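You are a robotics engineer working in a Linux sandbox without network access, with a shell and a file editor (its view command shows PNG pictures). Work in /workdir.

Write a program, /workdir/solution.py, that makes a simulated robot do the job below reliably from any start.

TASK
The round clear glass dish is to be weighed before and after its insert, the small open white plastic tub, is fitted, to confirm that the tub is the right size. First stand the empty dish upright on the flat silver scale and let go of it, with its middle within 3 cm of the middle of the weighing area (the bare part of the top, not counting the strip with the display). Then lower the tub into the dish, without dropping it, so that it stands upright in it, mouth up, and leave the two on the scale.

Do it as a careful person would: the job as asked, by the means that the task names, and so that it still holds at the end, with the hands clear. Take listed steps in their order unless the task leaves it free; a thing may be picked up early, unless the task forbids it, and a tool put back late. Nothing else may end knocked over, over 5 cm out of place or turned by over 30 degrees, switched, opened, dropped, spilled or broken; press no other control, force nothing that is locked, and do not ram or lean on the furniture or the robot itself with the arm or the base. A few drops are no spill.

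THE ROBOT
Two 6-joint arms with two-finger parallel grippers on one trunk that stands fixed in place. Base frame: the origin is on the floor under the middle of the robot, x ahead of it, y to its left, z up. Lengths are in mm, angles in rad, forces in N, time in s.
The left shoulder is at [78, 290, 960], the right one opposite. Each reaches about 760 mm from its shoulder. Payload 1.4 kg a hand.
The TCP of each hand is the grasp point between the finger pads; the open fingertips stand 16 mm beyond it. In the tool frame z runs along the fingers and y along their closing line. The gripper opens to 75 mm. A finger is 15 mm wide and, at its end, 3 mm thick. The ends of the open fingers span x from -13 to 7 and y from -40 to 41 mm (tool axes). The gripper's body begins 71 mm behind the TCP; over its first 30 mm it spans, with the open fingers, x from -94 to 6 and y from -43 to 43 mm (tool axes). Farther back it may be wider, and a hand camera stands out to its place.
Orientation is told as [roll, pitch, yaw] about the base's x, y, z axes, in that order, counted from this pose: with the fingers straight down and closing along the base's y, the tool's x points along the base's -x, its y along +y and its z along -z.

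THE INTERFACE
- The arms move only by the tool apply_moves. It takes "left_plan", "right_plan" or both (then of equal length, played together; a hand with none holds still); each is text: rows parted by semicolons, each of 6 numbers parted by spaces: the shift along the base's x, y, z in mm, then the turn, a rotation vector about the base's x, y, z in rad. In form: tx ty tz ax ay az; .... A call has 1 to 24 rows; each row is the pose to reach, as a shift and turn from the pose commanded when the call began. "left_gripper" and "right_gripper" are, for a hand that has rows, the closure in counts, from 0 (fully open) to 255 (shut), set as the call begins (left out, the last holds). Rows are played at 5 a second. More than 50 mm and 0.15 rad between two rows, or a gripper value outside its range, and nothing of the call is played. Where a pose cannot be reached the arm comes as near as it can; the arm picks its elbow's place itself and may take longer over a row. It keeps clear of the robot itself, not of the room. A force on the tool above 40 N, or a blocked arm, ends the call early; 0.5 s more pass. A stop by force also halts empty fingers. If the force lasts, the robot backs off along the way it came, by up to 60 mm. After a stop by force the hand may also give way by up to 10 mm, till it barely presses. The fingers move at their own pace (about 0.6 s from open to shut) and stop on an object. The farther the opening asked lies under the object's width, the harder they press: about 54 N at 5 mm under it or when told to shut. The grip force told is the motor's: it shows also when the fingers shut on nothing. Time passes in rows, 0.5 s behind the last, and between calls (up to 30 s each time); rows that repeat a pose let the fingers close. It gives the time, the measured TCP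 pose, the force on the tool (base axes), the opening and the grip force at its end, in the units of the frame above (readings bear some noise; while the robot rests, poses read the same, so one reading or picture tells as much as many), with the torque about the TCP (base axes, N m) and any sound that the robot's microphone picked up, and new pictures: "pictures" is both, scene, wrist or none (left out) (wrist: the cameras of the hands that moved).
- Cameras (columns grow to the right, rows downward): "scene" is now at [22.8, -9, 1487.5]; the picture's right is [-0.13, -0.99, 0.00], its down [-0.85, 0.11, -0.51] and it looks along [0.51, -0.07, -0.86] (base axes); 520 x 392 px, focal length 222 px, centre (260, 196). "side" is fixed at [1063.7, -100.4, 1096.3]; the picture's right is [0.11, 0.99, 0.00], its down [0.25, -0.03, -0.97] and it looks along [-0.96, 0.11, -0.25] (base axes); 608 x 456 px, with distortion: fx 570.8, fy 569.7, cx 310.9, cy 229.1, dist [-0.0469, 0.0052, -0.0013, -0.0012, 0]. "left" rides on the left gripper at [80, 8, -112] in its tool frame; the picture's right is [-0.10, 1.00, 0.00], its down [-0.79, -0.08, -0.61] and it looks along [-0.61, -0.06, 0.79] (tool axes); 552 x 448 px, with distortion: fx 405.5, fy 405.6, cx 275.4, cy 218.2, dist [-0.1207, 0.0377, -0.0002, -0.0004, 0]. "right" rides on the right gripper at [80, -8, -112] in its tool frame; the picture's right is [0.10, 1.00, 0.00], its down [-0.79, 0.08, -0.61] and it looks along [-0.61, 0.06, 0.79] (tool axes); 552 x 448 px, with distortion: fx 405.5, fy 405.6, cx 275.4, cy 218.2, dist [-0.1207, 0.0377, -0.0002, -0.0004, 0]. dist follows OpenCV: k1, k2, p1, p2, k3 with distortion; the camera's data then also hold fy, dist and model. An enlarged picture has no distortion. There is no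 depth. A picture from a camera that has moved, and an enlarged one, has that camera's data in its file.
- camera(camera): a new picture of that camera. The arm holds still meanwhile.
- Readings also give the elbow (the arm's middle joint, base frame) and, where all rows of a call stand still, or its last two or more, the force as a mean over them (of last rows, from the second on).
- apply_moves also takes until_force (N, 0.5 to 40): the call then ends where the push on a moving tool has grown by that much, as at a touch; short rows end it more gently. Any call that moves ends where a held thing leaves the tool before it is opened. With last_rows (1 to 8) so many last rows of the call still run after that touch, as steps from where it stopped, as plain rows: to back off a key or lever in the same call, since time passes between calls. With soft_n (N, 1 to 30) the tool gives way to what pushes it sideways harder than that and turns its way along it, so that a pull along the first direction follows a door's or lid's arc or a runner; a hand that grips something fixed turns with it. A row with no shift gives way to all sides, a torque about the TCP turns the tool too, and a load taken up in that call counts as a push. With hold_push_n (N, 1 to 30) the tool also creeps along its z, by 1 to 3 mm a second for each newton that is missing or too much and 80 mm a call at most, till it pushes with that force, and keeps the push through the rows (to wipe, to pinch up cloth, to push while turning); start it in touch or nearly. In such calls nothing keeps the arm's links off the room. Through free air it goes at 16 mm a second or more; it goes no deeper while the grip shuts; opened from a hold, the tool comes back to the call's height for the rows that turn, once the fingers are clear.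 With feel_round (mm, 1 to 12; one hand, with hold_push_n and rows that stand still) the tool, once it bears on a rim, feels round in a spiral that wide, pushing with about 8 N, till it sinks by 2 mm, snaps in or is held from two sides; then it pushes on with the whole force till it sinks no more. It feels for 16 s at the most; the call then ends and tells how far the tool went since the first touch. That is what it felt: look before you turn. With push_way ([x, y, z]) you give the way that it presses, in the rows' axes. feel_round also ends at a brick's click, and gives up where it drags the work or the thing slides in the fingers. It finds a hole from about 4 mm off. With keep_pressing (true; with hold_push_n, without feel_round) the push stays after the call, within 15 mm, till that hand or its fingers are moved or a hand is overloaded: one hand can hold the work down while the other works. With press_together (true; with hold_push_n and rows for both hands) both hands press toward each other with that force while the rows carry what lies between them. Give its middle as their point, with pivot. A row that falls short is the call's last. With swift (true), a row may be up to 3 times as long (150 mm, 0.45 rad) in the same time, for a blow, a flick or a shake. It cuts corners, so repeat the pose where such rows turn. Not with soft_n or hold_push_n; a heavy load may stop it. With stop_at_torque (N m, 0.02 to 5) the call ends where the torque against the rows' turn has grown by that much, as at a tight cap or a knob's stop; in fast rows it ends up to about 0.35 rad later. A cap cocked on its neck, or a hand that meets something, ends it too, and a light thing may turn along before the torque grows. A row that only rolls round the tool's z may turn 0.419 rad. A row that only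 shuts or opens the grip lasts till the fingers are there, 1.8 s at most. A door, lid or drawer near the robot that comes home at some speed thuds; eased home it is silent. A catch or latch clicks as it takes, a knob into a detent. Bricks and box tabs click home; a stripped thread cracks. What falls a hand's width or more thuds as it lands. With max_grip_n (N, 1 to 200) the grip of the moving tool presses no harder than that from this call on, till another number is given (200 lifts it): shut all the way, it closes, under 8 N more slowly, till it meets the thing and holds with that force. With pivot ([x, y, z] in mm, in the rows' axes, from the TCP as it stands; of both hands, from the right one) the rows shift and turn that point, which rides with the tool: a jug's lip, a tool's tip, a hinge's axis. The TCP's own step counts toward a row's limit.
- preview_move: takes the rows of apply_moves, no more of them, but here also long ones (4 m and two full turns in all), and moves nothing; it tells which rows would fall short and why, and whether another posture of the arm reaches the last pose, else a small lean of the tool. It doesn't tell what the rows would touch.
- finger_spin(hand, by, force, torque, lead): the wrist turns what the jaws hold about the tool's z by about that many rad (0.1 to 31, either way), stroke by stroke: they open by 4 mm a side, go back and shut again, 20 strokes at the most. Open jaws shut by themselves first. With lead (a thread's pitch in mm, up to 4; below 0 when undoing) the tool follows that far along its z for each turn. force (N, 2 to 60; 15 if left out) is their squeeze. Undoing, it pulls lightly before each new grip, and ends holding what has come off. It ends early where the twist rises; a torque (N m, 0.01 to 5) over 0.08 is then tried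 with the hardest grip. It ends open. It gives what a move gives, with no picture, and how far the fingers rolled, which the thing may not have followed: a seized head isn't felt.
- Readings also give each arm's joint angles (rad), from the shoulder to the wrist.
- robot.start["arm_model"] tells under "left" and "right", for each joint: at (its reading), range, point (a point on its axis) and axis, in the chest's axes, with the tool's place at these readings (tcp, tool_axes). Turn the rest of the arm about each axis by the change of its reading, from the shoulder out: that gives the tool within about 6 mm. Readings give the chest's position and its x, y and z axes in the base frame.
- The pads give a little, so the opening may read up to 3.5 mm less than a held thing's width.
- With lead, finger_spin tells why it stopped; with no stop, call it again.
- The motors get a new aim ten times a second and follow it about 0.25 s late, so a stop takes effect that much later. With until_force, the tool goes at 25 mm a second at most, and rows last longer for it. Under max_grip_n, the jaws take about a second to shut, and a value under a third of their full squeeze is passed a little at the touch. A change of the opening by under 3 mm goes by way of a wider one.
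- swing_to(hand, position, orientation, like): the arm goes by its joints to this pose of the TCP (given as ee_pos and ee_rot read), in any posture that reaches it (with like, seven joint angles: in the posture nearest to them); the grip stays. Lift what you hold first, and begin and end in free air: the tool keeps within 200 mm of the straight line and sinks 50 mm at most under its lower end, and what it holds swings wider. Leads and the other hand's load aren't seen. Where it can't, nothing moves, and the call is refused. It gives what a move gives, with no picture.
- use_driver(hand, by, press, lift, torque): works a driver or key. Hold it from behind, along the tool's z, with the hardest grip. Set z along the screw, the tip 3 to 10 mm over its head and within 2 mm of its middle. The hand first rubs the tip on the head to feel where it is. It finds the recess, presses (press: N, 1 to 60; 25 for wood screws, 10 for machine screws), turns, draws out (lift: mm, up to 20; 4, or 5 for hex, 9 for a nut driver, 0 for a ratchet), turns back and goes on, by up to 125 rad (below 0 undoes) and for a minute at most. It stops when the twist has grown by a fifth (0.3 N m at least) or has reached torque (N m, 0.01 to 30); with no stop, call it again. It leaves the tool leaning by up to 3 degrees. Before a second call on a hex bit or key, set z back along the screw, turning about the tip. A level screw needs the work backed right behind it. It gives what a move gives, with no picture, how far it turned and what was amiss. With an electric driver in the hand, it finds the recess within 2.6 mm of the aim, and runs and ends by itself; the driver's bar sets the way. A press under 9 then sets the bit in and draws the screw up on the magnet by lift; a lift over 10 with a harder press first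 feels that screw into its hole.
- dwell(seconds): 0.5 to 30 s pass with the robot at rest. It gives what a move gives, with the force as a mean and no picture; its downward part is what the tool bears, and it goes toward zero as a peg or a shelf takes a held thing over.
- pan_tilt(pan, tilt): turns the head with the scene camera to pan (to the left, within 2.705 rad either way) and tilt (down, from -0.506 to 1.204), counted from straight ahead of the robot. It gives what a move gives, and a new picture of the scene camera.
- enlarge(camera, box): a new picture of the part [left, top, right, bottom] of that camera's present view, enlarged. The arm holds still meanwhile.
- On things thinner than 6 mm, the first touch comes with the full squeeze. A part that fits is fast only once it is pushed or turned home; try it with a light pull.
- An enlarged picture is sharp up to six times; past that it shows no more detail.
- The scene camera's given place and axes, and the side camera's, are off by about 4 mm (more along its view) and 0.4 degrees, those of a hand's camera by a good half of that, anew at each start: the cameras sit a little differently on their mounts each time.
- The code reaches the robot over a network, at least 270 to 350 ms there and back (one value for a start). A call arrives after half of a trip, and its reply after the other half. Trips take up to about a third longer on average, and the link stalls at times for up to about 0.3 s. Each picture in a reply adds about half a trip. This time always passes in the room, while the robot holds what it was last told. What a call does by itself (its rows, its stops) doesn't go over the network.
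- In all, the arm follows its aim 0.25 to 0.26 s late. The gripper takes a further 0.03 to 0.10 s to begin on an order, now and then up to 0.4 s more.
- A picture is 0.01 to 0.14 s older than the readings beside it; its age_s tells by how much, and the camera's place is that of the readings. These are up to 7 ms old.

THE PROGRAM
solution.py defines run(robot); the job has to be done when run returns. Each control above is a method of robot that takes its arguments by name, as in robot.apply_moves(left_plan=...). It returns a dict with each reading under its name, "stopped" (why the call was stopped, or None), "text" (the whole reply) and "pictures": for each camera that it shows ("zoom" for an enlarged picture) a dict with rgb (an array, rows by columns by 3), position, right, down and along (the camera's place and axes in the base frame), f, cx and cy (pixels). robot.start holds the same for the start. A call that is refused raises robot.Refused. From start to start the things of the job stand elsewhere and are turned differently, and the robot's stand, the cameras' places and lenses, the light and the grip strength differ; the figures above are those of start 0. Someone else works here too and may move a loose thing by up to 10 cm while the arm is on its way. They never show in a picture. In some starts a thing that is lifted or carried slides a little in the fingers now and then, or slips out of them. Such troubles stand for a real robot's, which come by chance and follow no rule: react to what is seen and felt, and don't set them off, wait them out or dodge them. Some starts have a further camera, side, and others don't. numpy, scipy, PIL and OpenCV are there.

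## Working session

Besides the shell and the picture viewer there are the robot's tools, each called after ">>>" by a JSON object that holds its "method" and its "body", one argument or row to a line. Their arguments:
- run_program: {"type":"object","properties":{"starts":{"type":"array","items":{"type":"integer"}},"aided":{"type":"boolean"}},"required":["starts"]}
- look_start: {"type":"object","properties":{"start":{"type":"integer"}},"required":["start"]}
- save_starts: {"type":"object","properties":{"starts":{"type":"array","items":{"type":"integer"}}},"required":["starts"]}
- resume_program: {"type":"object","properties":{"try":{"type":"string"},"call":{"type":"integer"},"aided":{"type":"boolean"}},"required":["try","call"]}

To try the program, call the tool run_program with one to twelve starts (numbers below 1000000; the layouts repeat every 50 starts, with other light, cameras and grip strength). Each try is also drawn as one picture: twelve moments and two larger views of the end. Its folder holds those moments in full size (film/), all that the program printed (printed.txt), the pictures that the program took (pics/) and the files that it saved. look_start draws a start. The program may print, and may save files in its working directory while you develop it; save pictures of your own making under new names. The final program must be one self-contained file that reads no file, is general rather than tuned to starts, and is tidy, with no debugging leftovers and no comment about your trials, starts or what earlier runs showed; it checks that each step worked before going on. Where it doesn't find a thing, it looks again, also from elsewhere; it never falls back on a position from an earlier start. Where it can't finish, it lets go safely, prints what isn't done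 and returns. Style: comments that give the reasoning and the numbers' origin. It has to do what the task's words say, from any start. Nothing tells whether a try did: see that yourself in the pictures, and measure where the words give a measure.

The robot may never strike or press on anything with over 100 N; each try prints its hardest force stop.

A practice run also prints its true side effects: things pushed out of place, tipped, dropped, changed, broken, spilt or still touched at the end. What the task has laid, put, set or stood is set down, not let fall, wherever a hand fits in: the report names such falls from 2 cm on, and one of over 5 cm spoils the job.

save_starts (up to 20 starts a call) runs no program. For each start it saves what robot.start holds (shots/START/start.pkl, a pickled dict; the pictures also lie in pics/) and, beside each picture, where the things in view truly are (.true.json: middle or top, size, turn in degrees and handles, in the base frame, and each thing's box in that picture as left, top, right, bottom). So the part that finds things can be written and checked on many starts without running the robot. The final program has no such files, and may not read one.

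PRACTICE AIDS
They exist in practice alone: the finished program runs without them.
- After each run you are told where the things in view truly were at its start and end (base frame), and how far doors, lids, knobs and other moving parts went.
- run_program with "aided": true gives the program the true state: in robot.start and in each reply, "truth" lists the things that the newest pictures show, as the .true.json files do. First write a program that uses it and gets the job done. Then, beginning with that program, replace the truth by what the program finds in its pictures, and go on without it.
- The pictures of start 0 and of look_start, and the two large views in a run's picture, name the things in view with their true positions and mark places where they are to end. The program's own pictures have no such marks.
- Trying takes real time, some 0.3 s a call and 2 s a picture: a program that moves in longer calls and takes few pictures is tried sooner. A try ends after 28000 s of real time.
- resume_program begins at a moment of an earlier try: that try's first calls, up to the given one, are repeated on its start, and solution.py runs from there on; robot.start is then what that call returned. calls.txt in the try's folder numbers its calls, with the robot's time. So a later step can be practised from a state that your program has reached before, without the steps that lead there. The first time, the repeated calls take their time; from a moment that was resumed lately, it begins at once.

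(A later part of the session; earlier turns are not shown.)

```bash
cd /workdir && wc -l main.py && sed -n 1,380p main.py
```

```text
1037 main.py
"""Stands the glass dish on the scale, lets go of it, and lowers the white tub into it.

The three things are found by fitting their outlines to edges in the pictures: first with the
head camera, then from close by with the camera of the working hand. The arm's readings are a
centimetre and some degrees off, so the hand steers by what it sees, not by them alone.
After every step, and after any trouble, the head looks afresh and the next step follows
from what it finds. Lengths are in mm and angles in rad, unless said otherwise.
"""
import copy
from collections import namedtuple
from contextlib import contextmanager

import cv2
import numpy as np
from scipy.spatial.transform import Rotation

UP = np.array([0.0, 0.0, 1.0])
FINGERS_DOWN = np.diag([-1.0, 1.0, -1.0])    # tool axes at roll = pitch = yaw = 0
FULL_OPENING = 75.0
ROW_TIME = 0.2                               # s


class Retry(Exception):
    """A step didn't work; the job goes on from a fresh look at the table."""


@contextmanager
def trouble_told(*also):
    try:
        yield
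    except (Retry, *also) as trouble:
        print(f"Trouble: {trouble}.")


# ---------------------------------------------------------------- geometry

def turn(vector):
    return Rotation.from_rotvec(vector).as_matrix()


def turn_vector(matrix):
    return Rotation.from_matrix(matrix).as_rotvec()


def length(vector):
    return float(np.linalg.norm(vector))


def apart(a, b):
    """The distance between places, seen from above."""
    return np.linalg.norm((a - b)[..., :2], axis=-1)


def square_axes(*axes):
    """The rotation nearest to three axes that were given in rounded figures."""
    u, _, vt = np.linalg.svd(np.column_stack(axes))
    return u @ vt


def grid(span, step):
    """Shifts of up to `span` either way along each axis."""
    axes = [np.arange(-(s // step), s // step + 1) * step for s in np.broadcast_to(span, 3)]
    return np.stack(np.meshgrid(*axes), -1).reshape(-1, 3)


def levelling(axis):
    """The smallest turn that makes `axis` point up."""
    about = np.cross(axis, UP)
    return turn(about / max(length(about), 1e-9) * np.arctan2(length(about), axis[2]))


class Pose:
    """A place p and axes R; a * b is b, given in a's frame, in the outer frame."""

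    def __init__(self, p, R=None):
        self.p = np.array(p, float)
        self.R = np.eye(3) if R is None else np.array(R, float)

    def __mul__(self, other):
        return Pose(self.at(other.p), self.R @ other.R)

    def at(self, points):
        return np.asarray(points, float) @ self.R.T + self.p

    def inverse(self):
        return Pose(-self.p @ self.R, self.R.T)

    def shifted(self, shift):
        return Pose(self.p + shift, self.R)

    def turned(self, rotation, pivot=(0, 0, 0)):
        """Turned by a rotation of the outer frame about a point of its own."""
        return Pose(self.at(pivot) - rotation @ self.R @ pivot, rotation @ self.R)

    def lean(self):
        """Degrees between its z and the vertical."""
        return float(np.degrees(np.arccos(np.clip(self.R[2, 2], -1, 1))))


def difference(a, b):
    """Shift and turn that lead from pose b to pose a."""
    return np.r_[a.p - b.p, turn_vector(a.R @ b.R.T)]


def displaced(pose, change):
    return Pose(pose.p + change[:3], turn(change[3:]) @ pose.R)


# ---------------------------------------------------------------- shapes
# The sizes are those of the things themselves, measured in calibrated pictures.
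# An outline is an array with one row for each edge point: its place (3), the
# edge's direction (3), the way out of the thing (3) and the kind of edge (1).

ANY, LIGHTER_OUTSIDE, YELLOWER_OUTSIDE = 0, 1, 2


def arc(radius, height, start, end, kind=ANY, middle=(0, 0), spacing=3.0):
    count = max(3, int(radius * (end - start) / spacing))
    angle = start + (end - start) * (np.arange(count) + 0.5) / count
    c, s, zero = np.cos(angle), np.sin(angle), np.zeros(count)
    return np.column_stack([middle[0] + radius * c, middle[1] + radius * s, zero + height,
                            -s, c, zero, c, s, zero, zero + kind])


def line(start, end, outward, kind=ANY, spacing=3.0):
    start, span = np.array(start, float), np.subtract(end, start)
    count = max(2, int(length(span) / spacing))
    points = start + np.outer((np.arange(count) + 0.5) / count, span)
    return np.hstack([points, np.tile(np.r_[span / length(span), outward, kind], (count, 1))])


class Vessel:
    """A round open vessel. Its origin is the middle of its foot, z its axis."""

    def __init__(self, name, foot, rim, height, wall, floor, clear):
        self.name, self.clear = name, clear
        self.foot, self.rim = foot, rim    # outer radii
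        self.height, self.wall, self.floor = height, wall, floor
        self.taper = (rim - foot) / height
        self.middle = UP * height / 2
        # The share of its outline that must lie on edges. Glass loses some of its edges in glare.
        self.least_support = 0.7 if clear else 0.8

    def outline(self, eye):
        """The edges that show from `eye`, a place in the vessel's frame."""
        facing = np.arctan2(eye[1], eye[0])
        # Half the angle over which the outer wall faces the eye.
        half = np.arccos(np.clip((self.foot + self.taper * eye[2]) / max(length(eye[:2]), 1), -1, 1))
        near, far = (facing - half, facing + half), (facing + half, facing + 2 * np.pi - half)
        mouth = self.rim - self.wall
        if self.clear:    # the glass has a rounded foot, and both faces of its wall show
            parts = [arc(self.rim, self.height - 0.4, *far), arc(mouth, self.height, *near)]
            foot_height, faces = 2.8, (0, self.wall)
        else:
            parts = [arc(self.rim, self.height, *far), arc(mouth, self.height, 0, 2 * np.pi, LIGHTER_OUTSIDE)]
            if eye[2] < self.height:
                parts = [arc(self.rim, self.height, *near)]
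            foot_height, faces = 0.3, (0,)
        if eye[2] < 0:
            parts.append(arc(self.foot, 0, *far))
        if half > 0.2:
            parts.append(arc(self.foot, foot_height, *near))
            for angle in near:
                out = np.array([np.cos(angle), np.sin(angle), 0])
                low, high = (out * (self.foot + self.taper * z) + UP * z
                             for z in (2 * foot_height, self.height - foot_height))
                parts += [line(low - out * inset, high - out * inset, out, spacing=2 * len(faces)) for inset in faces]
        return np.vstack(parts)

    def hull(self):
        return np.vstack([arc(self.foot, 0, 0, 2 * np.pi), arc(self.rim, self.height, 0, 2 * np.pi)])[:, :3]

    def at_rest(self, pose):
        """A fitted pose without spin, and upright if its lean is within the fit's error."""
        axes = np.eye(3) if pose.lean() < 8 else levelling(pose.R[:, 2]).T
        return pose.turned(axes @ pose.R.T, self.middle)

    def leaning(self, pose):
        """The ways it may lie after a slip, propped on the scale's edge or the dish's wall."""
        return [pose.turned(turn(turn(UP * way) @ (lean, 0, 0)), self.middle).shifted(UP * 20 * lean)
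                for lean, ways in ((0.3, 8), (0.6, 12), (0.85, 16)) for way in np.arange(ways) * 2 * np.pi / ways]


class Scale:
    """Origin: the middle of the top; x points from the display to the far end."""
    name, height, middle = "scale", 18.0, np.zeros(3)
    half_length, half_width, corner = 110.0, 85.0, 20.0
    pan = np.array([18.0, 0.0, 0.0])          # middle of the bare part of the top
    display = np.array([-86.0, 0.0, 0.0])     # 60 x 24 mm
    button = (-86.0, -55.0)                   # 18 mm across, 3 mm high

    def outline(self, eye):
        a, b, r = self.half_length, self.half_width, self.corner
        z = -2.0                              # the rounded edge is widest a little under the top
        parts = [arc(9, 2, 0, 2 * np.pi, LIGHTER_OUTSIDE, self.button)]
        for s in (-1, 1):
            parts += [line((s * a, r - b, z), (s * a, b - r, z), (s, 0, 0), YELLOWER_OUTSIDE, 5),
                      line((r - a, s * b, z), (a - r, s * b, z), (0, s, 0), YELLOWER_OUTSIDE, 5),
                      line(self.display + (s * 12, -29, 0), self.display + (s * 12, 29, 0), (s, 0, 0)),
                      line(self.display + (-11, s * 30, 0), self.display + (11, s * 30, 0), (0, s, 0))]
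        for k, (sx, sy) in enumerate([(1, 1), (-1, 1), (-1, -1), (1, -1)]):
            parts.append(arc(r, z, k * np.pi / 2, (k + 1) * np.pi / 2, YELLOWER_OUTSIDE,
                             (sx * (a - r), sy * (b - r)), 6))
        return np.vstack(parts)


class Fingers:
    """The fingers' ends in the tool frame, measured in the hand cameras' pictures."""
    middle = np.zeros(3)

    def __init__(self, opening):
        self.gap = opening / 2

    def outline(self, eye):
        g, parts = self.gap, []
        for s in (-1, 1):
            out, inward = (0, s, 0), (0, -s, 0)
            parts += [line((5.4, s * (g + 3.4), 13), (5.4, s * (g + 7.5), -10), out, spacing=1.5),
                      line((5.4, s * (g + 0.5), 15), (5.4, s * (g + 2.5), 15), UP, spacing=0.4),
                      line((4, s * g, 15), (-5, s * g, 15), inward, spacing=1.5),
                      line((-7, s * g, 14), (-17.5, s * g, 1.5), inward, spacing=2)]
        return np.vstack(parts)

    def hulls(self):
        """Convex pieces that cover the fingers and the gripper's body."""
        g, pieces = self.gap, []
        levels = [(15, -7, 3), (-12, -29, 8), (-71, -80, 34)]    # z, back edge's x, thickness
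        for s in (-1, 1):
            for pair in zip(levels, levels[1:]):
                pieces.append([(x, s * y, z) for z, back, thick in pair
                               for x in (6, back) for y in (g, g + thick)])
        pieces.append([(x, y, z) for x in (6, -94) for y in (-70, 0, 70) for z in (-68, -100)])
        return [np.array(piece, float) for piece in pieces]


DISH = Vessel("dish", foot=33.5, rim=38.1, height=38.0, wall=1.8, floor=4.0, clear=True)
TUB = Vessel("tub", foot=27.0, rim=27.0, height=40.0, wall=1.3, floor=1.3, clear=False)
SCALE = Scale()


# ---------------------------------------------------------------- seeing

# support: the share of the visible outline that lies on edges; seen: the share that is visible.
Sighting = namedtuple("Sighting", "pose support seen")
CHANCE = 0.3    # the support that an outline gets from clutter alone


def merit(sighting):
    return (sighting.support - CHANCE) * sighting.seen


def tiltable(degrees):
    """Freedom to lean but not to spin, which a round thing wouldn't show."""
    return degrees, degrees, 0


def sample(image, uv):
    """Bilinear values of an image at pixel places of shape (a, b, 2)."""
    uv = uv.astype(np.float32)
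    return cv2.remap(image, uv[..., 0], uv[..., 1], cv2.INTER_LINEAR, borderMode=cv2.BORDER_CONSTANT)


class View:
    """A picture, where its camera was, and the fitting of shapes to its edges."""
    FAINT = 0.012    # colour change per pixel that counts as half an edge; wood grain stays below it

    def __init__(self, picture):
        self.camera = Pose(picture["position"], square_axes(picture["right"], picture["down"], picture["along"]))
        self.focal = np.array([picture["f"], picture.get("fy", picture["f"])])
        self.centre = np.array([picture["cx"], picture["cy"]]) - 0.5
        self.dist = picture.get("dist", np.zeros(5))
        # Logarithms make contrasts independent of exposure and colour cast.
        r, g, b = cv2.split(np.log(picture["rgb"].astype(np.float32) + 25))
        self.colour = cv2.merge([(r + g + b) / 3, (r + g) / 2 - b, 2 * (r - g)])    # light, yellow, red
        self.darkest = picture["rgb"].min(2)
        self.slopes = self.gradients(self.colour, 1.0)
        self.open = np.zeros(r.shape, np.uint8)    # 1 where nothing is known to be in the way
        self.open[3:-3, 3:-3] = 1

    @staticmethod
    def gradients(colour, blur):
        smooth = cv2.GaussianBlur(colour, (0, 0), blur)
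        return [cv2.Scharr(smooth, cv2.CV_32F, *way, scale=1 / 32) for way in ((1, 0), (0, 1))]

    def project(self, points):
        local = (np.asarray(points, float) - self.camera.p) @ self.camera.R
        xy = np.clip(local[..., :2] / np.maximum(local[..., 2:], 5.0), -3, 3)
        r2 = np.minimum((xy ** 2).sum(-1, keepdims=True), 1.5)    # the lens model holds only so far out
        return xy * (1 + self.dist[0] * r2 + self.dist[1] * r2 ** 2) * self.focal + self.centre

    def ray(self, uv):
        """Directions through pixels of an undistorted picture."""
        xy = (np.asarray(uv, float) - self.centre) / self.focal
        return np.concatenate([xy, np.ones_like(xy[..., :1])], -1) @ self.camera.R.T

    def pixels_per_mm(self, point):
        return self.focal[0] / length(point - self.camera.p)

    def region(self, points):
        mask = np.zeros_like(self.open)
        cv2.fillConvexPoly(mask, cv2.convexHull(self.project(points).round().astype(np.int32)), 1)
        return mask

    def without(self, hulls, margin=4):
        """The same view, blind to what these convex bodies cover."""
        view = copy.copy(self)
        covered = np.any([self.region(hull) for hull in hulls], 0).astype(np.uint8)
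        view.open = self.open & (1 - cv2.dilate(covered, np.ones((2 * margin + 1,) * 2, np.uint8)))
        return view

    def without_glare(self):
        """The same view, blind where the lamp's image on the scale burns out to an even white."""
        view = copy.copy(self)
        white = cv2.erode(cv2.blur(self.darkest, (3, 3)), np.ones((7, 7), np.uint8))
        view.open = self.open & (white < max(200, 0.94 * white.max()))
        return view

    def edges(self, shape, pose):
        """A shape's edge points in space, in the picture, their outward normals there, their kinds."""
        outline = shape.outline(pose.inverse().at(self.camera.p))
        points = pose.at(outline[:, :3])
        uv = self.project(points)
        along = self.project(points + 0.2 * outline[:, 3:6] @ pose.R.T) - uv
        out = self.project(points + 0.2 * outline[:, 6:9] @ pose.R.T) - uv
        normals = along[:, ::-1] * (1, -1) / np.maximum(np.linalg.norm(along, axis=1), 1e-9)[:, None]
        normals *= np.where((normals * out).sum(1) < 0, -1, 1)[:, None]
        return points, uv, normals, outline[:, 9]

    def edge_maps(self, zoom, bins=12):
        """For each direction, a smaller picture of how surely an edge runs that way near each pixel."""
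        gx, gy = self.gradients(cv2.resize(self.colour, None, fx=zoom, fy=zoom, interpolation=cv2.INTER_AREA), 0.7)
        hidden = cv2.resize(self.open, gx.shape[1::-1], interpolation=cv2.INTER_NEAREST) == 0
        hidden[[0, -1]] = hidden[:, [0, -1]] = True
        strength = [np.linalg.norm(gx * np.cos(a) + gy * np.sin(a), axis=2).astype(np.float32)
                    for a in np.arange(bins) * np.pi / bins]
        maps = []
        for k in range(bins):
            edge = np.maximum(strength[k] - 1.5 * strength[k - bins // 2], 0)
            edge = cv2.GaussianBlur(cv2.dilate(edge ** 2 / (edge ** 2 + self.FAINT ** 2), None), (0, 0), 0.8)
            maps.append(np.where(hidden, CHANCE, edge))
        return np.array(maps)

    def search(self, shape, guesses, shifts, keep):
        """For each guess, the `keep` shifts of it, 12 mm apart or more, that put most of its outline on edges."""
        zoom = min(1.0, 1.0 / self.pixels_per_mm(guesses[0].p + shifts.mean(0)))    # a pixel to the millimetre
        maps = self.edge_maps(zoom)
        bins, rows, columns = maps.shape
        # The outline hardly changes within 30 mm, so shifts in one cell share it.
        labels = np.unique(((shifts + 15) // 30).astype(int), axis=0, return_inverse=True)[1].ravel()
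        cells = [np.flatnonzero(labels == label) for label in range(labels.max() + 1)]
        for guess in guesses:
            scores = np.zeros(len(shifts))
            for cell in cells:
                middle = shifts[cell].mean(0)
                points, _, normals, _ = (part[::2] for part in self.edges(shape, guess.shifted(middle)))
                way = np.round(np.arctan2(normals[:, 1], normals[:, 0]) * bins / np.pi).astype(int) % bins
                uv = ((self.project(points + (shifts[cell] - middle)[:, None]) + 0.5) * zoom).astype(int)
                scores[cell] = maps[way, uv[..., 1].clip(0, rows - 1), uv[..., 0].clip(0, columns - 1)].mean(1)
            for _ in range(keep):
                best = shifts[scores.argmax()]
                scores[np.linalg.norm(shifts - best, axis=1) < 12] = 0
                yield guess.shifted(best)

    def profiles(self, uv, normals, kinds, offsets):
        """Edge strength at offsets along each normal, averaged over a few pixels along the edge."""
        spots = uv[:, None] + offsets[None, :, None] * normals[:, None]
        along = normals[:, None, ::-1] * (1, -1)
        gx, gy = (np.mean([sample(slope, spots + k * along) for k in (-2, 0, 2)], 0) for slope in self.slopes)
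        nx, ny = normals[:, 0, None, None], normals[:, 1, None, None]
        across, sideways = gx * nx + gy * ny, gx * ny - gy * nx
        strength = np.select([kinds[:, None] == LIGHTER_OUTSIDE, kinds[:, None] == YELLOWER_OUTSIDE],
                             [across[..., 0] - abs(sideways[..., 0]), across[..., 1] - abs(sideways[..., 1])],
                             np.linalg.norm(across, axis=2) - np.linalg.norm(sideways, axis=2))
        return np.maximum(strength, 0) * sample(self.open, spots)

    def fit(self, shape, pose, shift_sd, turn_sd, reach=3.0):
        """Draws the outline onto the edges within about `reach` mm.

        shift_sd (mm) and turn_sd (degrees) tell, axis by axis, how far off `pose` may be.
        """
```

```bash
cd /workdir && sed -n 380,720p main.py
```

```text
        """
        freedom = np.r_[np.broadcast_to(shift_sd, 3), np.radians(np.broadcast_to(turn_sd, 3))] + 1e-6
        change, fitted = np.zeros(6), pose
        for window in np.geomspace(max(reach * self.pixels_per_mm(pose.at(shape.middle)), 2), 1.0, 10):
            points, uv, normals, kinds = self.edges(shape, fitted)
            offsets = np.linspace(-2.5, 2.5, 31) * max(window, 1.5)
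            strength = self.profiles(uv, normals, kinds, offsets)
            # Each point goes for the strongest crest near it, placed by a parabola.
            left, mid, right = strength[:, :-2], strength[:, 1:-1], strength[:, 2:]
            near = np.exp(-0.5 * (offsets[1:-1] / window) ** 2)
            crest = ((mid >= left) & (mid > right)) * mid
            pick = np.arange(len(uv)), (crest / (crest + 6 * self.FAINT) * near).argmax(1)
            bend = np.minimum(left[pick] - 2 * mid[pick] + right[pick], -1e-9)
            between = np.clip((left[pick] - right[pick]) / (2 * bend), -1, 1)
            miss = offsets[1:-1][pick[1]] + between * (offsets[1] - offsets[0])
            # One step of weighted least squares on the six ways that the shape can move.
            weight = crest[pick] ** 2 / (crest[pick] ** 2 + self.FAINT ** 2) / (1 + (miss / window) ** 2) ** 2
            arms = points - fitted.at(shape.middle)
            moves = [np.tile(axis, (len(uv), 1)) for axis in np.eye(3)] + [np.cross(axis, arms) for axis in np.eye(3)]
            slope = ((self.project(points + 1e-3 * np.array(moves)) - uv) * normals).sum(2).T * 1e3
            weighted = slope.T * weight
            change += np.linalg.solve(weighted @ slope + np.diag(freedom ** -2.0), weighted @ miss - change / freedom ** 2)
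            fitted = pose.turned(turn(change[3:]), shape.middle).shifted(change[:3])
        _, uv, normals, kinds = self.edges(shape, fitted)
        seen = sample(self.open, uv[None])[0] > 0
        strength = self.profiles(uv, normals, kinds, np.linspace(-1, 1, 5)).max(1)[seen]
        support = (strength ** 2 / (strength ** 2 + (self.FAINT / 2) ** 2)).sum() / max(seen.sum(), 1)
        return Sighting(fitted, support, seen.mean())

    def locate(self, shape, guess, span, turn_sd, others=()):
        """The best sighting within `span` mm of a guess or, if that is poor, of the other guesses.

        A less likely start has to do clearly better, since a vessel has many near-parallel edges.
        """
        step = max(2.0, float(np.max(span)) / 12)
        shift_sd = np.maximum(span, 1) / 2
        best = self.fit(shape, guess, shift_sd, turn_sd)
        for guesses, keep, margin in (([guess], 3, 0.02), (others, 1, 0.06)):
            if guesses and best.support < 1 - 2 * margin:
                rival = max((self.fit(shape, pose, shift_sd, turn_sd, 1.2 * step)
                             for pose in self.search(shape, guesses, grid(span, step), keep)), key=merit)
                if merit(rival) > merit(best) + margin:
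                    best = rival
        return best

    def candidates(self, shape, guesses, places, lean_sd):
        """Likely sightings of a vessel at any of the places, the best first."""
        found = [self.fit(shape, pose, (5, 5, 2), tiltable(lean_sd))
                 for pose in self.search(shape, guesses, places, 6 // len(guesses) or 1)]
        return sorted((s for s in found if s.support > 0.5 and s.seen > 0.6 and self.looks_like(shape, s.pose)),
                      key=merit, reverse=True)

    def looks_like(self, shape, pose):
        """Glass shows the colour of what is around it; the white tub stands out from wood."""
        inside = self.region(pose.at(shape.hull()))
        width = 2 * int(8 * self.pixels_per_mm(pose.p)) + 1
        around = cv2.dilate(inside, np.ones((width, width), np.uint8)) - inside
        if not (inside & self.open).any() or not (around & self.open).any():
            return False
        inner, outer = (np.median(self.colour[(mask & self.open) > 0], 0) for mask in (inside, around))
        if shape.clear:
            return -0.6 < inner[0] - outer[0] < 0.2 and abs(inner[1] - outer[1]) < 0.17
        return inner[1] - outer[1] < 0.1


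def scale_guesses(view):
    """Poses of the large oblongs that are less yellow than the wood around them."""
    # Seen from straight above on a plane 700 mm under the camera, 2 mm to the pixel;
    # an oblong's size there tells how far down it really is.
    eye, size = view.camera.p, 500
    ahead = view.ray(np.array(view.open.shape[::-1]) / 2)
    corner = eye - ahead * 700 / ahead[2] - (size, size, 0)
    x, y = np.meshgrid(np.arange(size), np.arange(size))
    uv = view.project(corner + 2.0 * np.stack([x, y, 0 * x], -1))
    yellow, inside = sample(cv2.GaussianBlur(view.colour[..., 1], (0, 0), 1), uv), sample(view.open, uv) > 0
    for below in (0.15, 0.25, 0.08):
        mask = (inside & (yellow < np.median(yellow[inside]) - below)).astype(np.uint8)
        cv2.drawContours(mask, cv2.findContours(mask, cv2.RETR_EXTERNAL, cv2.CHAIN_APPROX_SIMPLE)[0], -1, 1, -1)
        mask = cv2.morphologyEx(mask, cv2.MORPH_OPEN, cv2.getStructuringElement(cv2.MORPH_ELLIPSE, (55, 55)))
        for contour in cv2.findContours(mask, cv2.RETR_EXTERNAL, cv2.CHAIN_APPROX_SIMPLE)[0]:
            middle, (w, h), angle = cv2.minAreaRect(contour)
            if 1.1 < max(w, h) / max(min(w, h), 1) < 1.5:
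                place = eye + (corner + 2 * np.r_[middle, 0] - eye) * (SCALE.half_length + SCALE.half_width) / (w + h)
                for flip in (0, 180):
                    yield Pose(place, turn(UP * np.radians(angle + 90 * (h > w) + flip)))


class Head:
    """The scene camera. Its frame, with distances set by the scale's known size, is the job's frame."""

    def __init__(self, robot):
        self.robot = robot
        self.whole = None

    def aim(self, pan, tilt):
        self.whole = View(self.robot.pan_tilt(pan=pan, tilt=tilt)["pictures"]["scene"])

    def enlarge(self, uv, half_height):
        size = np.array(self.whole.open.shape[::-1])
        half = size * np.clip(half_height / size[1], 1 / 12, 1 / 2)    # sharp up to six times
        uv = np.clip(uv, half, size - half)
        box = [int(round(value)) for value in (*(uv - half), *(uv + half))]
        return View(self.robot.enlarge(camera="scene", box=box)["pictures"]["zoom"])

    def close_up(self, point, radius):
        return self.enlarge(self.whole.project(point), radius * self.whole.pixels_per_mm(point)).without_glare()

    def find_scale(self):
        for pan, tilt in ((0, 1.0), (0.4, 1.0), (-0.4, 1.0), (0, 0.8), (0, 1.2)):
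            self.aim(pan, tilt)
            view = self.enlarge(self.whole.centre, 0.36 * self.whole.focal[0])
            for guess in scale_guesses(view):
                sighting = view.fit(SCALE, guess, 20, (0.4, 0.4, 5), 6)
                if sighting.support > 0.7 and sighting.seen > 0.8:
                    near = self.close_up(sighting.pose.p, 140)
                    # Only the display and the button tell its two ends apart.
                    best = max((near.fit(SCALE, sighting.pose.turned(turn(UP * flip)), 20, (0.4, 0.4, 5))
                                for flip in (0, np.pi)), key=merit)
                    if best.support > 0.85:
                        return best.pose.turned(levelling(best.pose.R[:, 2]))
        raise Retry("the scale isn't to be seen")

    def confirm(self, shape, candidates):
        """The pose of the first of the two best candidates that holds in a close-up, or None."""
        for candidate in candidates[:2]:
            sighting = self.close_up(candidate.pose.p, 100).fit(shape, candidate.pose, (5, 5, 0.5), tiltable(2), 2)
            if sighting.support > 0.87 and sighting.seen > 0.5:
                return shape.at_rest(sighting.pose)
        return None


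# ---------------------------------------------------------------- moving

class Chain:
    """An arm's kinematics, from the model in robot.start."""

    def __init__(self, model, chest):
        self.used = used = [k for k, axis in enumerate(model["axis"]) if any(axis)]
        self.rest = np.array(model["at"])[used]
        self.limits = np.array(model["range"])[used]
        self.points = chest.at(np.array(model["point"])[used])
        self.axes = np.array(model["axis"])[used] @ chest.R.T
        self.tool = chest * Pose(model["tcp"], square_axes(*model["tool_axes"]))

    def forward(self, angles):
        """The tool's pose and its Jacobian (shift over turn)."""
        link, points, axes = Pose(np.zeros(3)), [], []
        for point, axis, R in zip(self.points, self.axes, turn(self.axes * (angles - self.rest)[:, None])):
            points.append(link.at(point))
            axes.append(link.R @ axis)
            link = link * Pose(point - R @ point, R)
        tool = link * self.tool
        return tool, np.vstack([np.cross(axes, tool.p - points).T, np.transpose(axes)])

    def solve(self, pose):
        """Joint angles for a pose, or None where it is out of reach."""
        angles = self.rest.copy()
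        scale = np.repeat([1 / 300, 1], 3)    # a radian counts as much as 300 mm
        for _ in range(40):
            tool, jacobian = self.forward(angles)
            miss = np.r_[pose.p - tool.p, turn_vector(pose.R @ tool.R.T)] * scale
            if length(miss) < 2e-4:
                return angles
            J = jacobian * scale[:, None]
            step = J.T @ np.linalg.solve(J @ J.T + 1e-3 * np.eye(6), miss)
            angles = np.clip(angles + step / max(1, length(step) / 0.4), *self.limits.T)
        return None


def hand_axes(heading, tilt, roll=0.0):
    """Fingers down, leaning out by `tilt` toward `heading`, with the closing line rolled by `roll`."""
    return Rotation.from_euler("yxz", [-tilt, roll, heading]).as_matrix() @ FINGERS_DOWN


# held: the thing's pose in the tool frame; origin: where it stood.
Load = namedtuple("Load", "shape held origin")


class Hand:
    """One arm. Its poses are the readings put right by what its camera has seen."""
    # What each joint trails its command by: half the play that shows when it is moved to and fro.
    FRICTION = np.array([3, 12, 10, 8, 3, 4]) / 1000
    MOST_BIAS = np.repeat([15, 0.03], 3)    # at 0.5 N to the mm, a blocked hand then presses with under 10 N

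    def __init__(self, robot, side):
        self.robot, self.side = robot, side
        start = robot.start
        self.chain = Chain(start["arm_model"][side], Pose(start["chest position"], square_axes(*start["chest axes"])))
        self.shoulder = self.chain.points[0]
        self.take_readings(start)
        self.command, self.bias = self.reading, np.zeros(6)    # bias: what the command must lie beyond the aim
        self.offset, self.twist = np.zeros(3), np.eye(3)       # the readings' error
        self.told_mount = self.reading.inverse() * View(start["pictures"][side]).camera
        self.mount = self.told_mount
        self.load = None

    @property
    def pose(self):
        return Pose(self.reading.p + self.offset, self.reading.R @ self.twist)

    @property
    def foot(self):
        """Where the middle of the held thing's foot is."""
        return self.pose.at(self.load.held.p)

    @property
    def holding(self):
        """Flat pads on a curved wall stay about 4 mm apart; empty, they meet."""
        return self.load is not None and self.opening > 1.2

    def as_read(self, pose):
        return Pose(pose.p - self.offset, pose.R @ self.twist.T)

    def heading(self, point):
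        return np.arctan2(point[1] - self.shoulder[1], point[0] - self.shoulder[0])

    def outward(self, point):
        """Axes at a point: away from the shoulder, to the left of that, up."""
        return turn(UP * self.heading(point))

    def reaches(self, pose):
        """Whether the pose is in reach with 20 mm to spare, since a stretched arm can't be steered."""
        return all(self.chain.solve(self.as_read(pose).shifted(self.outward(pose.p) @ (spare, 0, 0))) is not None
                   for spare in (20, 0))

    def take_readings(self, reply):
        axes = Rotation.from_euler("xyz", reply[self.side + "_ee_rot"]).as_matrix() @ FINGERS_DOWN
        self.reading = Pose(reply[self.side + "_ee_pos"], axes)
        self.angles = np.array(reply[self.side + "_joint angles"])[self.chain.used]
        self.opening = reply[self.side + "_grip_width"]

    def play(self, poses, opening=None, **options):
        """Sends command poses as rows, split to keep within 50 mm and 0.15 rad a row and 24 rows a call."""
        steps, last = [], self.command
        for pose in poses:
            change = difference(pose, last)
            count = int(max(length(change[:3]) / 45, length(change[3:]) / 0.13)) + 1
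            steps += [displaced(last, change * (k + 1) / count) for k in range(count)]
            last = pose
        if opening is not None:
            options[self.side + "_gripper"] = int(round(255 * np.clip(1 - opening / FULL_OPENING, 0, 1)))
        for first in range(0, len(steps), 24):
            part = steps[first:first + 24]
            plan = "; ".join(" ".join(f"{value:.4f}" for value in difference(pose, self.command)) for pose in part)
            reply = self.robot.apply_moves(**{self.side + "_plan": plan}, **options)
            self.take_readings(reply)
            self.command = part[-1]
            if reply["stopped"]:
                self.command, self.bias = self.reading, np.zeros(6)
                raise Retry(f"the {self.side} arm stopped: {reply['stopped']}")

    def move(self, target, speed=200.0, within=None, opening=None):
        """Goes straight to `target` at `speed` mm/s; with `within`, corrects till it is that near.

        Gives the distance that is left.
        """
        goal, free_bias = self.as_read(target), self.bias
        end = self.chain.solve(goal)
        jacobian = self.chain.forward(self.angles if end is None else end)[1]
        for _ in range(4):
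            change = difference(goal, self.reading)
            ways = np.linalg.lstsq(jacobian, change, rcond=None)[0]
            # Lead each joint by its friction, and drop the lead at the end so that the arm doesn't creep on.
            lead = jacobian @ (self.FRICTION * np.tanh(ways / 0.003))
            count = int(max(length(change[:3]) / (speed * ROW_TIME), length(change[3:]) / 0.11)) + 1
            path = [displaced(self.reading, change * min(1, (k + 1) / count)) for k in range(count + 3)]
            self.play([displaced(pose, lead + self.bias) for pose in path] + [displaced(goal, self.bias)], opening)
            miss = difference(goal, self.reading)
            if not within or length(miss[:3]) < within:
                break
            self.bias = np.clip(self.bias + 0.5 * miss, -self.MOST_BIAS, self.MOST_BIAS)
        else:
            self.bias = free_bias    # something is in the way, which says nothing about the arm
        return length(miss[:3])

    def grip(self, opening):
        # 30 N holds sixty times the dish's weight and spares the thin walls. Six rows let the fingers arrive.
        self.play([self.command] * 6, opening, max_grip_n=30)

    def park(self):
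        """Up and out beside the shoulder, where the arm hides nothing from the head."""
        rest = Pose(self.shoulder + (200, 30 * np.sign(self.shoulder[1]), 80), FINGERS_DOWN)
        if length(rest.p - self.pose.p) > 30:
            if self.pose.p[2] < rest.p[2] - 90:    # still down among the things
                back = self.shoulder - self.pose.p
                self.move(self.pose.shifted(UP * 45), speed=60)
                self.move(self.pose.shifted(UP * 70 + back * 40 / length(back)))
            self.move(rest, opening=FULL_OPENING)

    def look(self):
        view = View(self.robot.camera(camera=self.side)["pictures"][self.side])
        self.reading = view.camera * self.told_mount.inverse()
        view.camera = self.pose * self.mount
        return view

    def unhidden(self, view, behind_load=False):
        """The view without glare, what the gripper covers and, if asked, what its load covers."""
        hulls = Fingers(self.opening).hulls()
        if behind_load:
            hulls.append(self.load.held.at(self.load.shape.hull()))
        return view.without([self.pose.at(hull) for hull in hulls]).without_glare()

    def learn_mount(self, view):
        """The camera sits some millimetres off its told place; the fingertips in its picture show how."""
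        view.camera = self.told_mount
        sighting = view.locate(Fingers(self.opening), Pose(np.zeros(3)), 10, 0)
        if sighting.support > 0.8:
            self.mount = sighting.pose.inverse() * self.told_mount
        view.camera = self.pose * self.mount

    def correct(self, view, seen, known):
        """Puts the hand's pose right, so that a thing that it has `seen` lies where it is `known` to be."""
        true_pose = known * seen.inverse() * self.pose
        self.offset, self.twist = true_pose.p - self.reading.p, self.reading.R.T @ true_pose.R
        view.camera = self.pose * self.mount

    def check_load(self):
        """Makes sure that the thing is still held, sees how it sits now, and gives the view."""
        shape, held, _ = self.load
        view = self.look()
        in_tool = self.unhidden(view)
        in_tool.camera = self.mount
        # Its wall stays between the pads: it can only slide along them and swing about the closing line.
        swung = [held.turned(turn((0, angle, 0)), shape.middle) for angle in (-0.5, -0.25, 0.25, 0.5)]
        sighting = in_tool.locate(shape, held, (12, 0, 16), (2, 6, 2), swung)
        if not self.holding or sighting.support < 0.6:
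            raise Retry(f"the {shape.name} isn't in the fingers as it should be")
        self.load = self.load._replace(held=sighting.pose)
        return view

    def bring(self, place, speed, within=None):
        """Moves the held thing upright, with the middle of its foot at `place`; gives the distance left."""
        axes = levelling((self.pose * self.load.held).R[:, 2]) @ self.pose.R
        axes = turn(UP * (self.heading(place) - np.arctan2(-axes[0, 1], axes[1, 1]))) @ axes
        return self.move(Pose(place - axes @ self.load.held.p, axes), speed, within)

    def lower(self, place):
        """Lowers the held thing at `place` till it stands; tells whether it does.

        The force reading is too coarse for that, but the hand stops following its command.
        """
```

```bash
cd /workdir && sed -n 720,1100p main.py
```

```text
        """
        for depth in (4, 9, 14, 19, 24):
            self.bring(place - UP * depth, speed=15)
            if self.foot[2] > place[2] - depth + 2.2:    # in free air it comes within 2 mm
                return True
        return False

    def let_go(self):
        """Opens only a little, as the gap between tub and dish is 9 mm, and draws out upward."""
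        self.grip(min(self.opening + (15 if self.load.shape is DISH else 5), 20))
        self.load = None
        self.move(self.pose.shifted(UP * 28), speed=30)


# ---------------------------------------------------------------- the job

class Grasp(namedtuple("Grasp", "hand shape tilt side")):
    """A pinch on a vessel's wall, on its left (side 1) or its right (side -1).

    The dish is as wide as the open hand, and two fingers round the tub would wedge in the dish.
    """
    DEPTH = 17.0    # of the fingertips under the rim; deeper, the finger is too thick for the gap round the tub

    @property
    def opening(self):
        """Leaves more than a centimetre on either side of the wall."""
        return 0.9 * self.shape.rim

    def at(self, thing):
        """The tool's pose for the vessel at the pose `thing`."""
        shape = self.shape
        axes = hand_axes(self.hand.heading(thing.p), self.tilt, -self.side * shape.taper)
        ahead = 21 * self.tilt - 12    # centres on the wall the wedge of finger that is under the rim
        aside = self.side * (shape.rim - shape.wall / 2 - shape.taper * self.DEPTH)
        tip = self.hand.outward(thing.p) @ (ahead, aside, shape.height - self.DEPTH)
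        return thing * Pose(tip - axes @ (5, 0, 15), axes)    # that corner of the leaning finger is its lowest

    def outposts(self, thing):
        """Points of the open fingers and of the camera's housing (22 mm round its lens)."""
        tool = self.at(thing)
        fingers = Fingers(self.opening).outline(None)[:, :3]
        return np.vstack([tool.at(fingers), tool.at(self.hand.mount.p) + grid(22, 22)])


def other_than(shape):
    return TUB if shape is DISH else DISH


class Job:
    # Room under a carried thing. The hand's height is good to 4 mm; more room would lengthen a fall.
    OVER_GROUND, OVER_RIM = 15.0, 9.0

    def __init__(self, robot):
        self.head = Head(robot)
        self.hands = [Hand(robot, "right"), Hand(robot, "left")]
        self.scale = None
        self.where = {}          # each vessel's pose when it was last seen
        self.tub_spot = None     # where the tub last stood on the table
        self.slipped = False     # whether what was last picked up left the fingers by itself

    # ---- what there is to see

    @property
    def pan(self):
        return self.scale.at(SCALE.pan)

    def off_scale(self, points):
        """How far points lie outside the scale, seen from above."""
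        local = abs(self.scale.inverse().at(points)[..., :2]) - (SCALE.half_length, SCALE.half_width)
        return np.linalg.norm(np.maximum(local, 0), axis=-1)

    def grounded(self, points):
        """The points put down on the scale or the table, whichever is under them."""
        points = np.array(points, float)
        points[..., 2] = self.scale.p[2] - SCALE.height * (self.off_scale(points) > 0)
        return points

    def tub_in_dish(self):
        return apart(self.where[TUB].p, self.where[DISH].p) < DISH.rim

    def dish_on_pan(self):
        """Of the 30 mm allowed, 2 are kept for the error of sight and 8 for a nudge by the tub."""
        dish = self.where[DISH]
        return dish.lean() < 1 and apart(dish.p, self.pan) < (28 if self.tub_in_dish() else 20)

    def survey(self):
        """Finds the scale, the dish and the tub anew."""
        self.withdraw()
        self.scale = self.head.find_scale()
        for shape in (TUB, DISH):
            found = self.find_by_head(shape) or self.find_by_hand(shape)
            if not found:
                raise Retry(f"the {shape.name} isn't to be seen standing anywhere")
            self.where[shape] = found
        if self.off_scale(self.where[TUB].p) > TUB.rim:
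            self.tub_spot = self.grounded(self.where[TUB].p)

    def find_by_head(self, shape):
        """Looks within a push's length (10 cm) of where the vessel was, then all round the scale."""
        upright = Pose(np.zeros(3))
        searches = [(self.scale.p + (50, aside, 0), 300, [upright], 0.5) for aside in (0, 250, -250)]
        if shape in self.where:
            last = self.where[shape].p
            searches[:0] = [(last, 130, [upright], 0.5), (last, 130, shape.leaning(upright), 6)]
        for middle, span, guesses, lean_sd in searches:
            view = self.head.close_up(middle, min(span + 20, 260))
            places = self.grounded(middle + grid((span, span, 0), 2.5))
            found = self.head.confirm(shape, view.candidates(shape, guesses, places, lean_sd))
            if found:
                return found
        return None

    def find_by_hand(self, shape):
        """Looks from elsewhere: each hand stays over the scale, where there is room, and turns its camera."""
        middle, span = (self.where[shape].p, 130) if shape in self.where else (self.scale.p, 280)
        places = self.grounded(middle + grid((span, span, 0), 2.5))
        for hand in self.hands:
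            self.sight_scale(hand)
            for aside in (0, 0.5, -0.5):
                self.hover(hand, aside)
                found = hand.unhidden(hand.look()).candidates(shape, [Pose(np.zeros(3))], places, 1)
                if found and found[0].support > 0.9:
                    hand.park()
                    return Pose(self.grounded(found[0].pose.p))
            hand.park()
        return None

    def hover(self, hand, aside=0.0):
        """Holds the camera where the whole scale is in its picture, or turned `aside` from there."""
        stand = self.scale.p + hand.outward(self.scale.p) @ (-140, 0, 170)
        axes = hand_axes(hand.heading(self.scale.p) + aside, np.radians(10))
        hand.move(Pose(stand, axes), within=5, opening=FULL_OPENING)

    def sight_scale(self, hand):
        """Looks at the scale from above to learn how the hand and its camera truly stand."""
        self.hover(hand)
        view = hand.look()
        hand.learn_mount(view)
        rough = hand.unhidden(view).locate(SCALE, self.scale, (50, 50, 40), 5)
        sighting = hand.unhidden(view).fit(SCALE, rough.pose, 20, 5, 4)
        if sighting.support < 0.85 or sighting.seen < 0.5:
            raise Retry("the hand doesn't see the scale where it was")
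        hand.correct(view, sighting.pose, self.scale)

    def resight_scale(self, hand, view):
        """Follows the hand's error as it changes with posture, by the part of the scale in view."""
        sighting = hand.unhidden(view, behind_load=True).fit(SCALE, self.scale, 5, 0.3, 6)
        if sighting.support < 0.7 or sighting.seen < 0.05:
            raise Retry("the scale isn't where it was")
        hand.correct(view, sighting.pose, self.scale)

    def resight(self, hand, view, shape, span):
        """Finds a standing vessel in the hand's view, within `span` of where it was."""
        thing = self.where[shape]
        sighting = hand.unhidden(view, behind_load=hand.holding).locate(
            shape, thing, span, tiltable(1 if thing.lean() < 1 else 5))
        if sighting.support < shape.least_support or sighting.seen < 0.25:
            raise Retry(f"the {shape.name} isn't where it was")
        self.where[shape] = shape.at_rest(sighting.pose)

    # ---- handling

    def room(self, grasp):
        """How far the hand stays from the other vessel, the scale and the table in that grasp."""
        points = grasp.outposts(self.where[grasp.shape])
        shape = other_than(grasp.shape)
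        other = self.where[shape].p
        off_other = np.maximum(apart(points, other) - shape.rim, points[:, 2] - other[2] - shape.height)
        return min(off_other.min(), (points - self.grounded(points))[:, 2].min())

    def choose(self, shape, end):
        """The most upright grasp that has room and reaches the vessel and `end`."""
        poses = self.where[shape], Pose(end), Pose(end + UP * 50)
        for tilt in np.radians(range(15, 60, 5)):    # the more the hand leans out, the farther it reaches
            for hand in self.hands:
                for side in (-1, 1):
                    grasp = Grasp(hand, shape, tilt, side)
                    if self.room(grasp) > 2 and all(hand.reaches(grasp.at(pose)) for pose in poses):
                        return grasp
        raise Retry(f"no hand can get at the {shape.name}")

    def pick(self, shape, end):
        """Takes up a vessel that is to go to `end`; gives the hand."""
        grasp = self.choose(shape, end)
        hand, origin = grasp.hand, self.where[shape].p
        self.sight_scale(hand)
        # Come in along the camera's line of sight and look again at each stage: the thing may be moved.
        for height, span in ((90, 30), (50, 12), (28, 8), (0, 6)):
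            thing = self.where[shape]
            back = thing.R @ hand.outward(thing.p) @ (min(25 - height, 0) * np.tan(grasp.tilt + 0.26), 0, height)
            hand.move(grasp.at(thing).shifted(back), speed=200 if height > 60 else 50,
                      within=None if height > 40 else 2.5, opening=grasp.opening)
            self.resight(hand, hand.look(), shape, span)
        thing = self.where[shape]
        if length(grasp.at(thing).p - hand.pose.p) > 7:
            raise Retry(f"the fingers didn't get round the {shape.name}'s wall")
        # The shutting fingers centre the wall between them.
        held = hand.pose.inverse() * thing
        held.p[1] = (grasp.at(thing).inverse() * thing).p[1]
        hand.load, self.slipped = Load(shape, held, self.grounded(origin)), False
        # The head knows the thing's height better than the hand knows its own.
        hand.offset = hand.offset + UP * np.clip(origin[2] - thing.p[2], -10, 10)
        hand.grip(0)
        hand.move(hand.pose.shifted(UP * self.OVER_GROUND), speed=40)
        hand.check_load()
        return hand

    def carry(self, hand, place):
        """Takes the held thing to just above `place`, no higher than what lies on the way needs."""
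        shape, start = hand.load.shape, hand.foot
        other = other_than(shape)
        way = np.linspace(start, place, 40)
        level = max(place[2] + self.OVER_GROUND, start[2])
        if self.off_scale(way).min() < shape.rim + 10:
            level = max(level, self.scale.p[2] + self.OVER_GROUND)
        if apart(way[1:], self.where[other].p).min() < DISH.rim + TUB.rim + 8:
            level = max(level, self.where[other].at(other.hull())[:, 2].max() + self.OVER_RIM)
        if start[2] < level - 4:
            hand.bring(np.r_[start[:2], level], speed=60, within=3)
        if hand.bring(np.r_[place[:2], level], speed=100, within=4) > 10:
            raise Retry(f"the {shape.name} can't be brought to its place")

    def set_down(self, hand, place):
        """Stands the held thing at `place`, lets go, and sees that it stays there."""
        shape = hand.load.shape
        hand.bring(place + UP * 4, speed=30, within=2.5)
        hand.check_load()
        if not hand.lower(place) or hand.foot[2] > place[2] + 9:
            raise Retry(f"the {shape.name} doesn't come to stand")
        self.where[shape] = Pose(hand.foot)
        hand.let_go()
        self.resight(hand, hand.look(), shape, (10, 10, 4))

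    def free(self, hand):
        """Empties a hand after trouble. What it still holds goes back to where it stood, or else straight down."""
        if hand.holding:
            with trouble_told():
                self.carry(hand, hand.load.origin)
        if hand.load:
            place = self.grounded(hand.foot)
            self.where[hand.load.shape], self.slipped = Pose(place), not hand.holding
            if hand.holding:
                with trouble_told():
                    hand.lower(place)
            hand.let_go()

    def withdraw(self):
        for hand in self.hands:
            self.free(hand)
            hand.park()

    # ---- the steps

    def clear_tub(self):
        """The dish has to stand on the scale empty first, so the tub makes way."""
        if self.tub_spot is None:
            raise Retry("the tub is in the dish's way, and no free spot for it is known")
        hand = self.pick(TUB, self.tub_spot)
        self.carry(hand, self.tub_spot)
        self.set_down(hand, self.tub_spot)

    def place_dish(self):
        hand = self.pick(DISH, self.pan)
        self.carry(hand, self.pan)
        self.resight_scale(hand, hand.check_load())
        self.set_down(hand, self.pan)

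    def insert_tub(self):
        dish = self.where[DISH].p
        hand = self.pick(TUB, dish)
        share = (DISH.rim + TUB.rim + 15) / max(apart(hand.foot, dish), 1)
        if share < 1:    # stay low as far as the dish's side
            self.carry(hand, dish + (hand.foot - dish) * (share, share, 0))
            hand.check_load()
        self.carry(hand, dish)
        view = hand.check_load()
        self.resight_scale(hand, view)
        # There are 9 mm to spare all round at the rim; the side with the finger gets 2 mm more.
        aside = (hand.foot - hand.pose.p) * (1, 1, 0)
        aside *= 2 / length(aside)
        # Tub and dish are seen in one picture, so the hand's own error drops out.
        for height, span in ((DISH.height + 4, 12), (DISH.height / 2 + 3, 6)):
            self.resight(hand, view, DISH, (span, span, 2))
            if hand.bring(self.where[DISH].p + aside + UP * height, speed=30, within=2) > 6:
                raise Retry("the tub has caught on the dish")
            view = hand.check_load()
        self.resight(hand, view, DISH, (6, 6, 2))
        self.set_down(hand, self.where[DISH].p + aside + UP * DISH.floor)

    def next_step(self):
        """What the last survey calls for; None when the job is done."""
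        if not self.dish_on_pan():
            in_the_way = self.tub_in_dish() or apart(self.where[TUB].p, self.pan) < DISH.rim + TUB.rim + 25
            return self.clear_tub if in_the_way else self.place_dish
        return None if self.tub_in_dish() and self.where[TUB].lean() < 1 else self.insert_tub

    def undone(self):
        if len(self.where) == 2 and self.dish_on_pan():
            return "the dish stands on the scale, but the tub isn't set down upright in it"
        return "the dish doesn't stand in the middle of the scale, and the tub isn't fitted there"


def run(robot):
    job = Job(robot)
    for rounds_left in reversed(range(12)):    # three rounds do it when nothing goes wrong
        with trouble_told(robot.Refused):
            job.survey()
            step = job.next_step()
            if step is None:
                print("The dish stands on the scale with the tub upright in it.")
                if job.slipped:
                    print("Not done as asked: the tub slipped from the fingers before it was all the way down.")
                return
            if rounds_left:
                step()
    with trouble_told(robot.Refused):
        job.withdraw()
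    print(f"Not done: {job.undone()}.")
```

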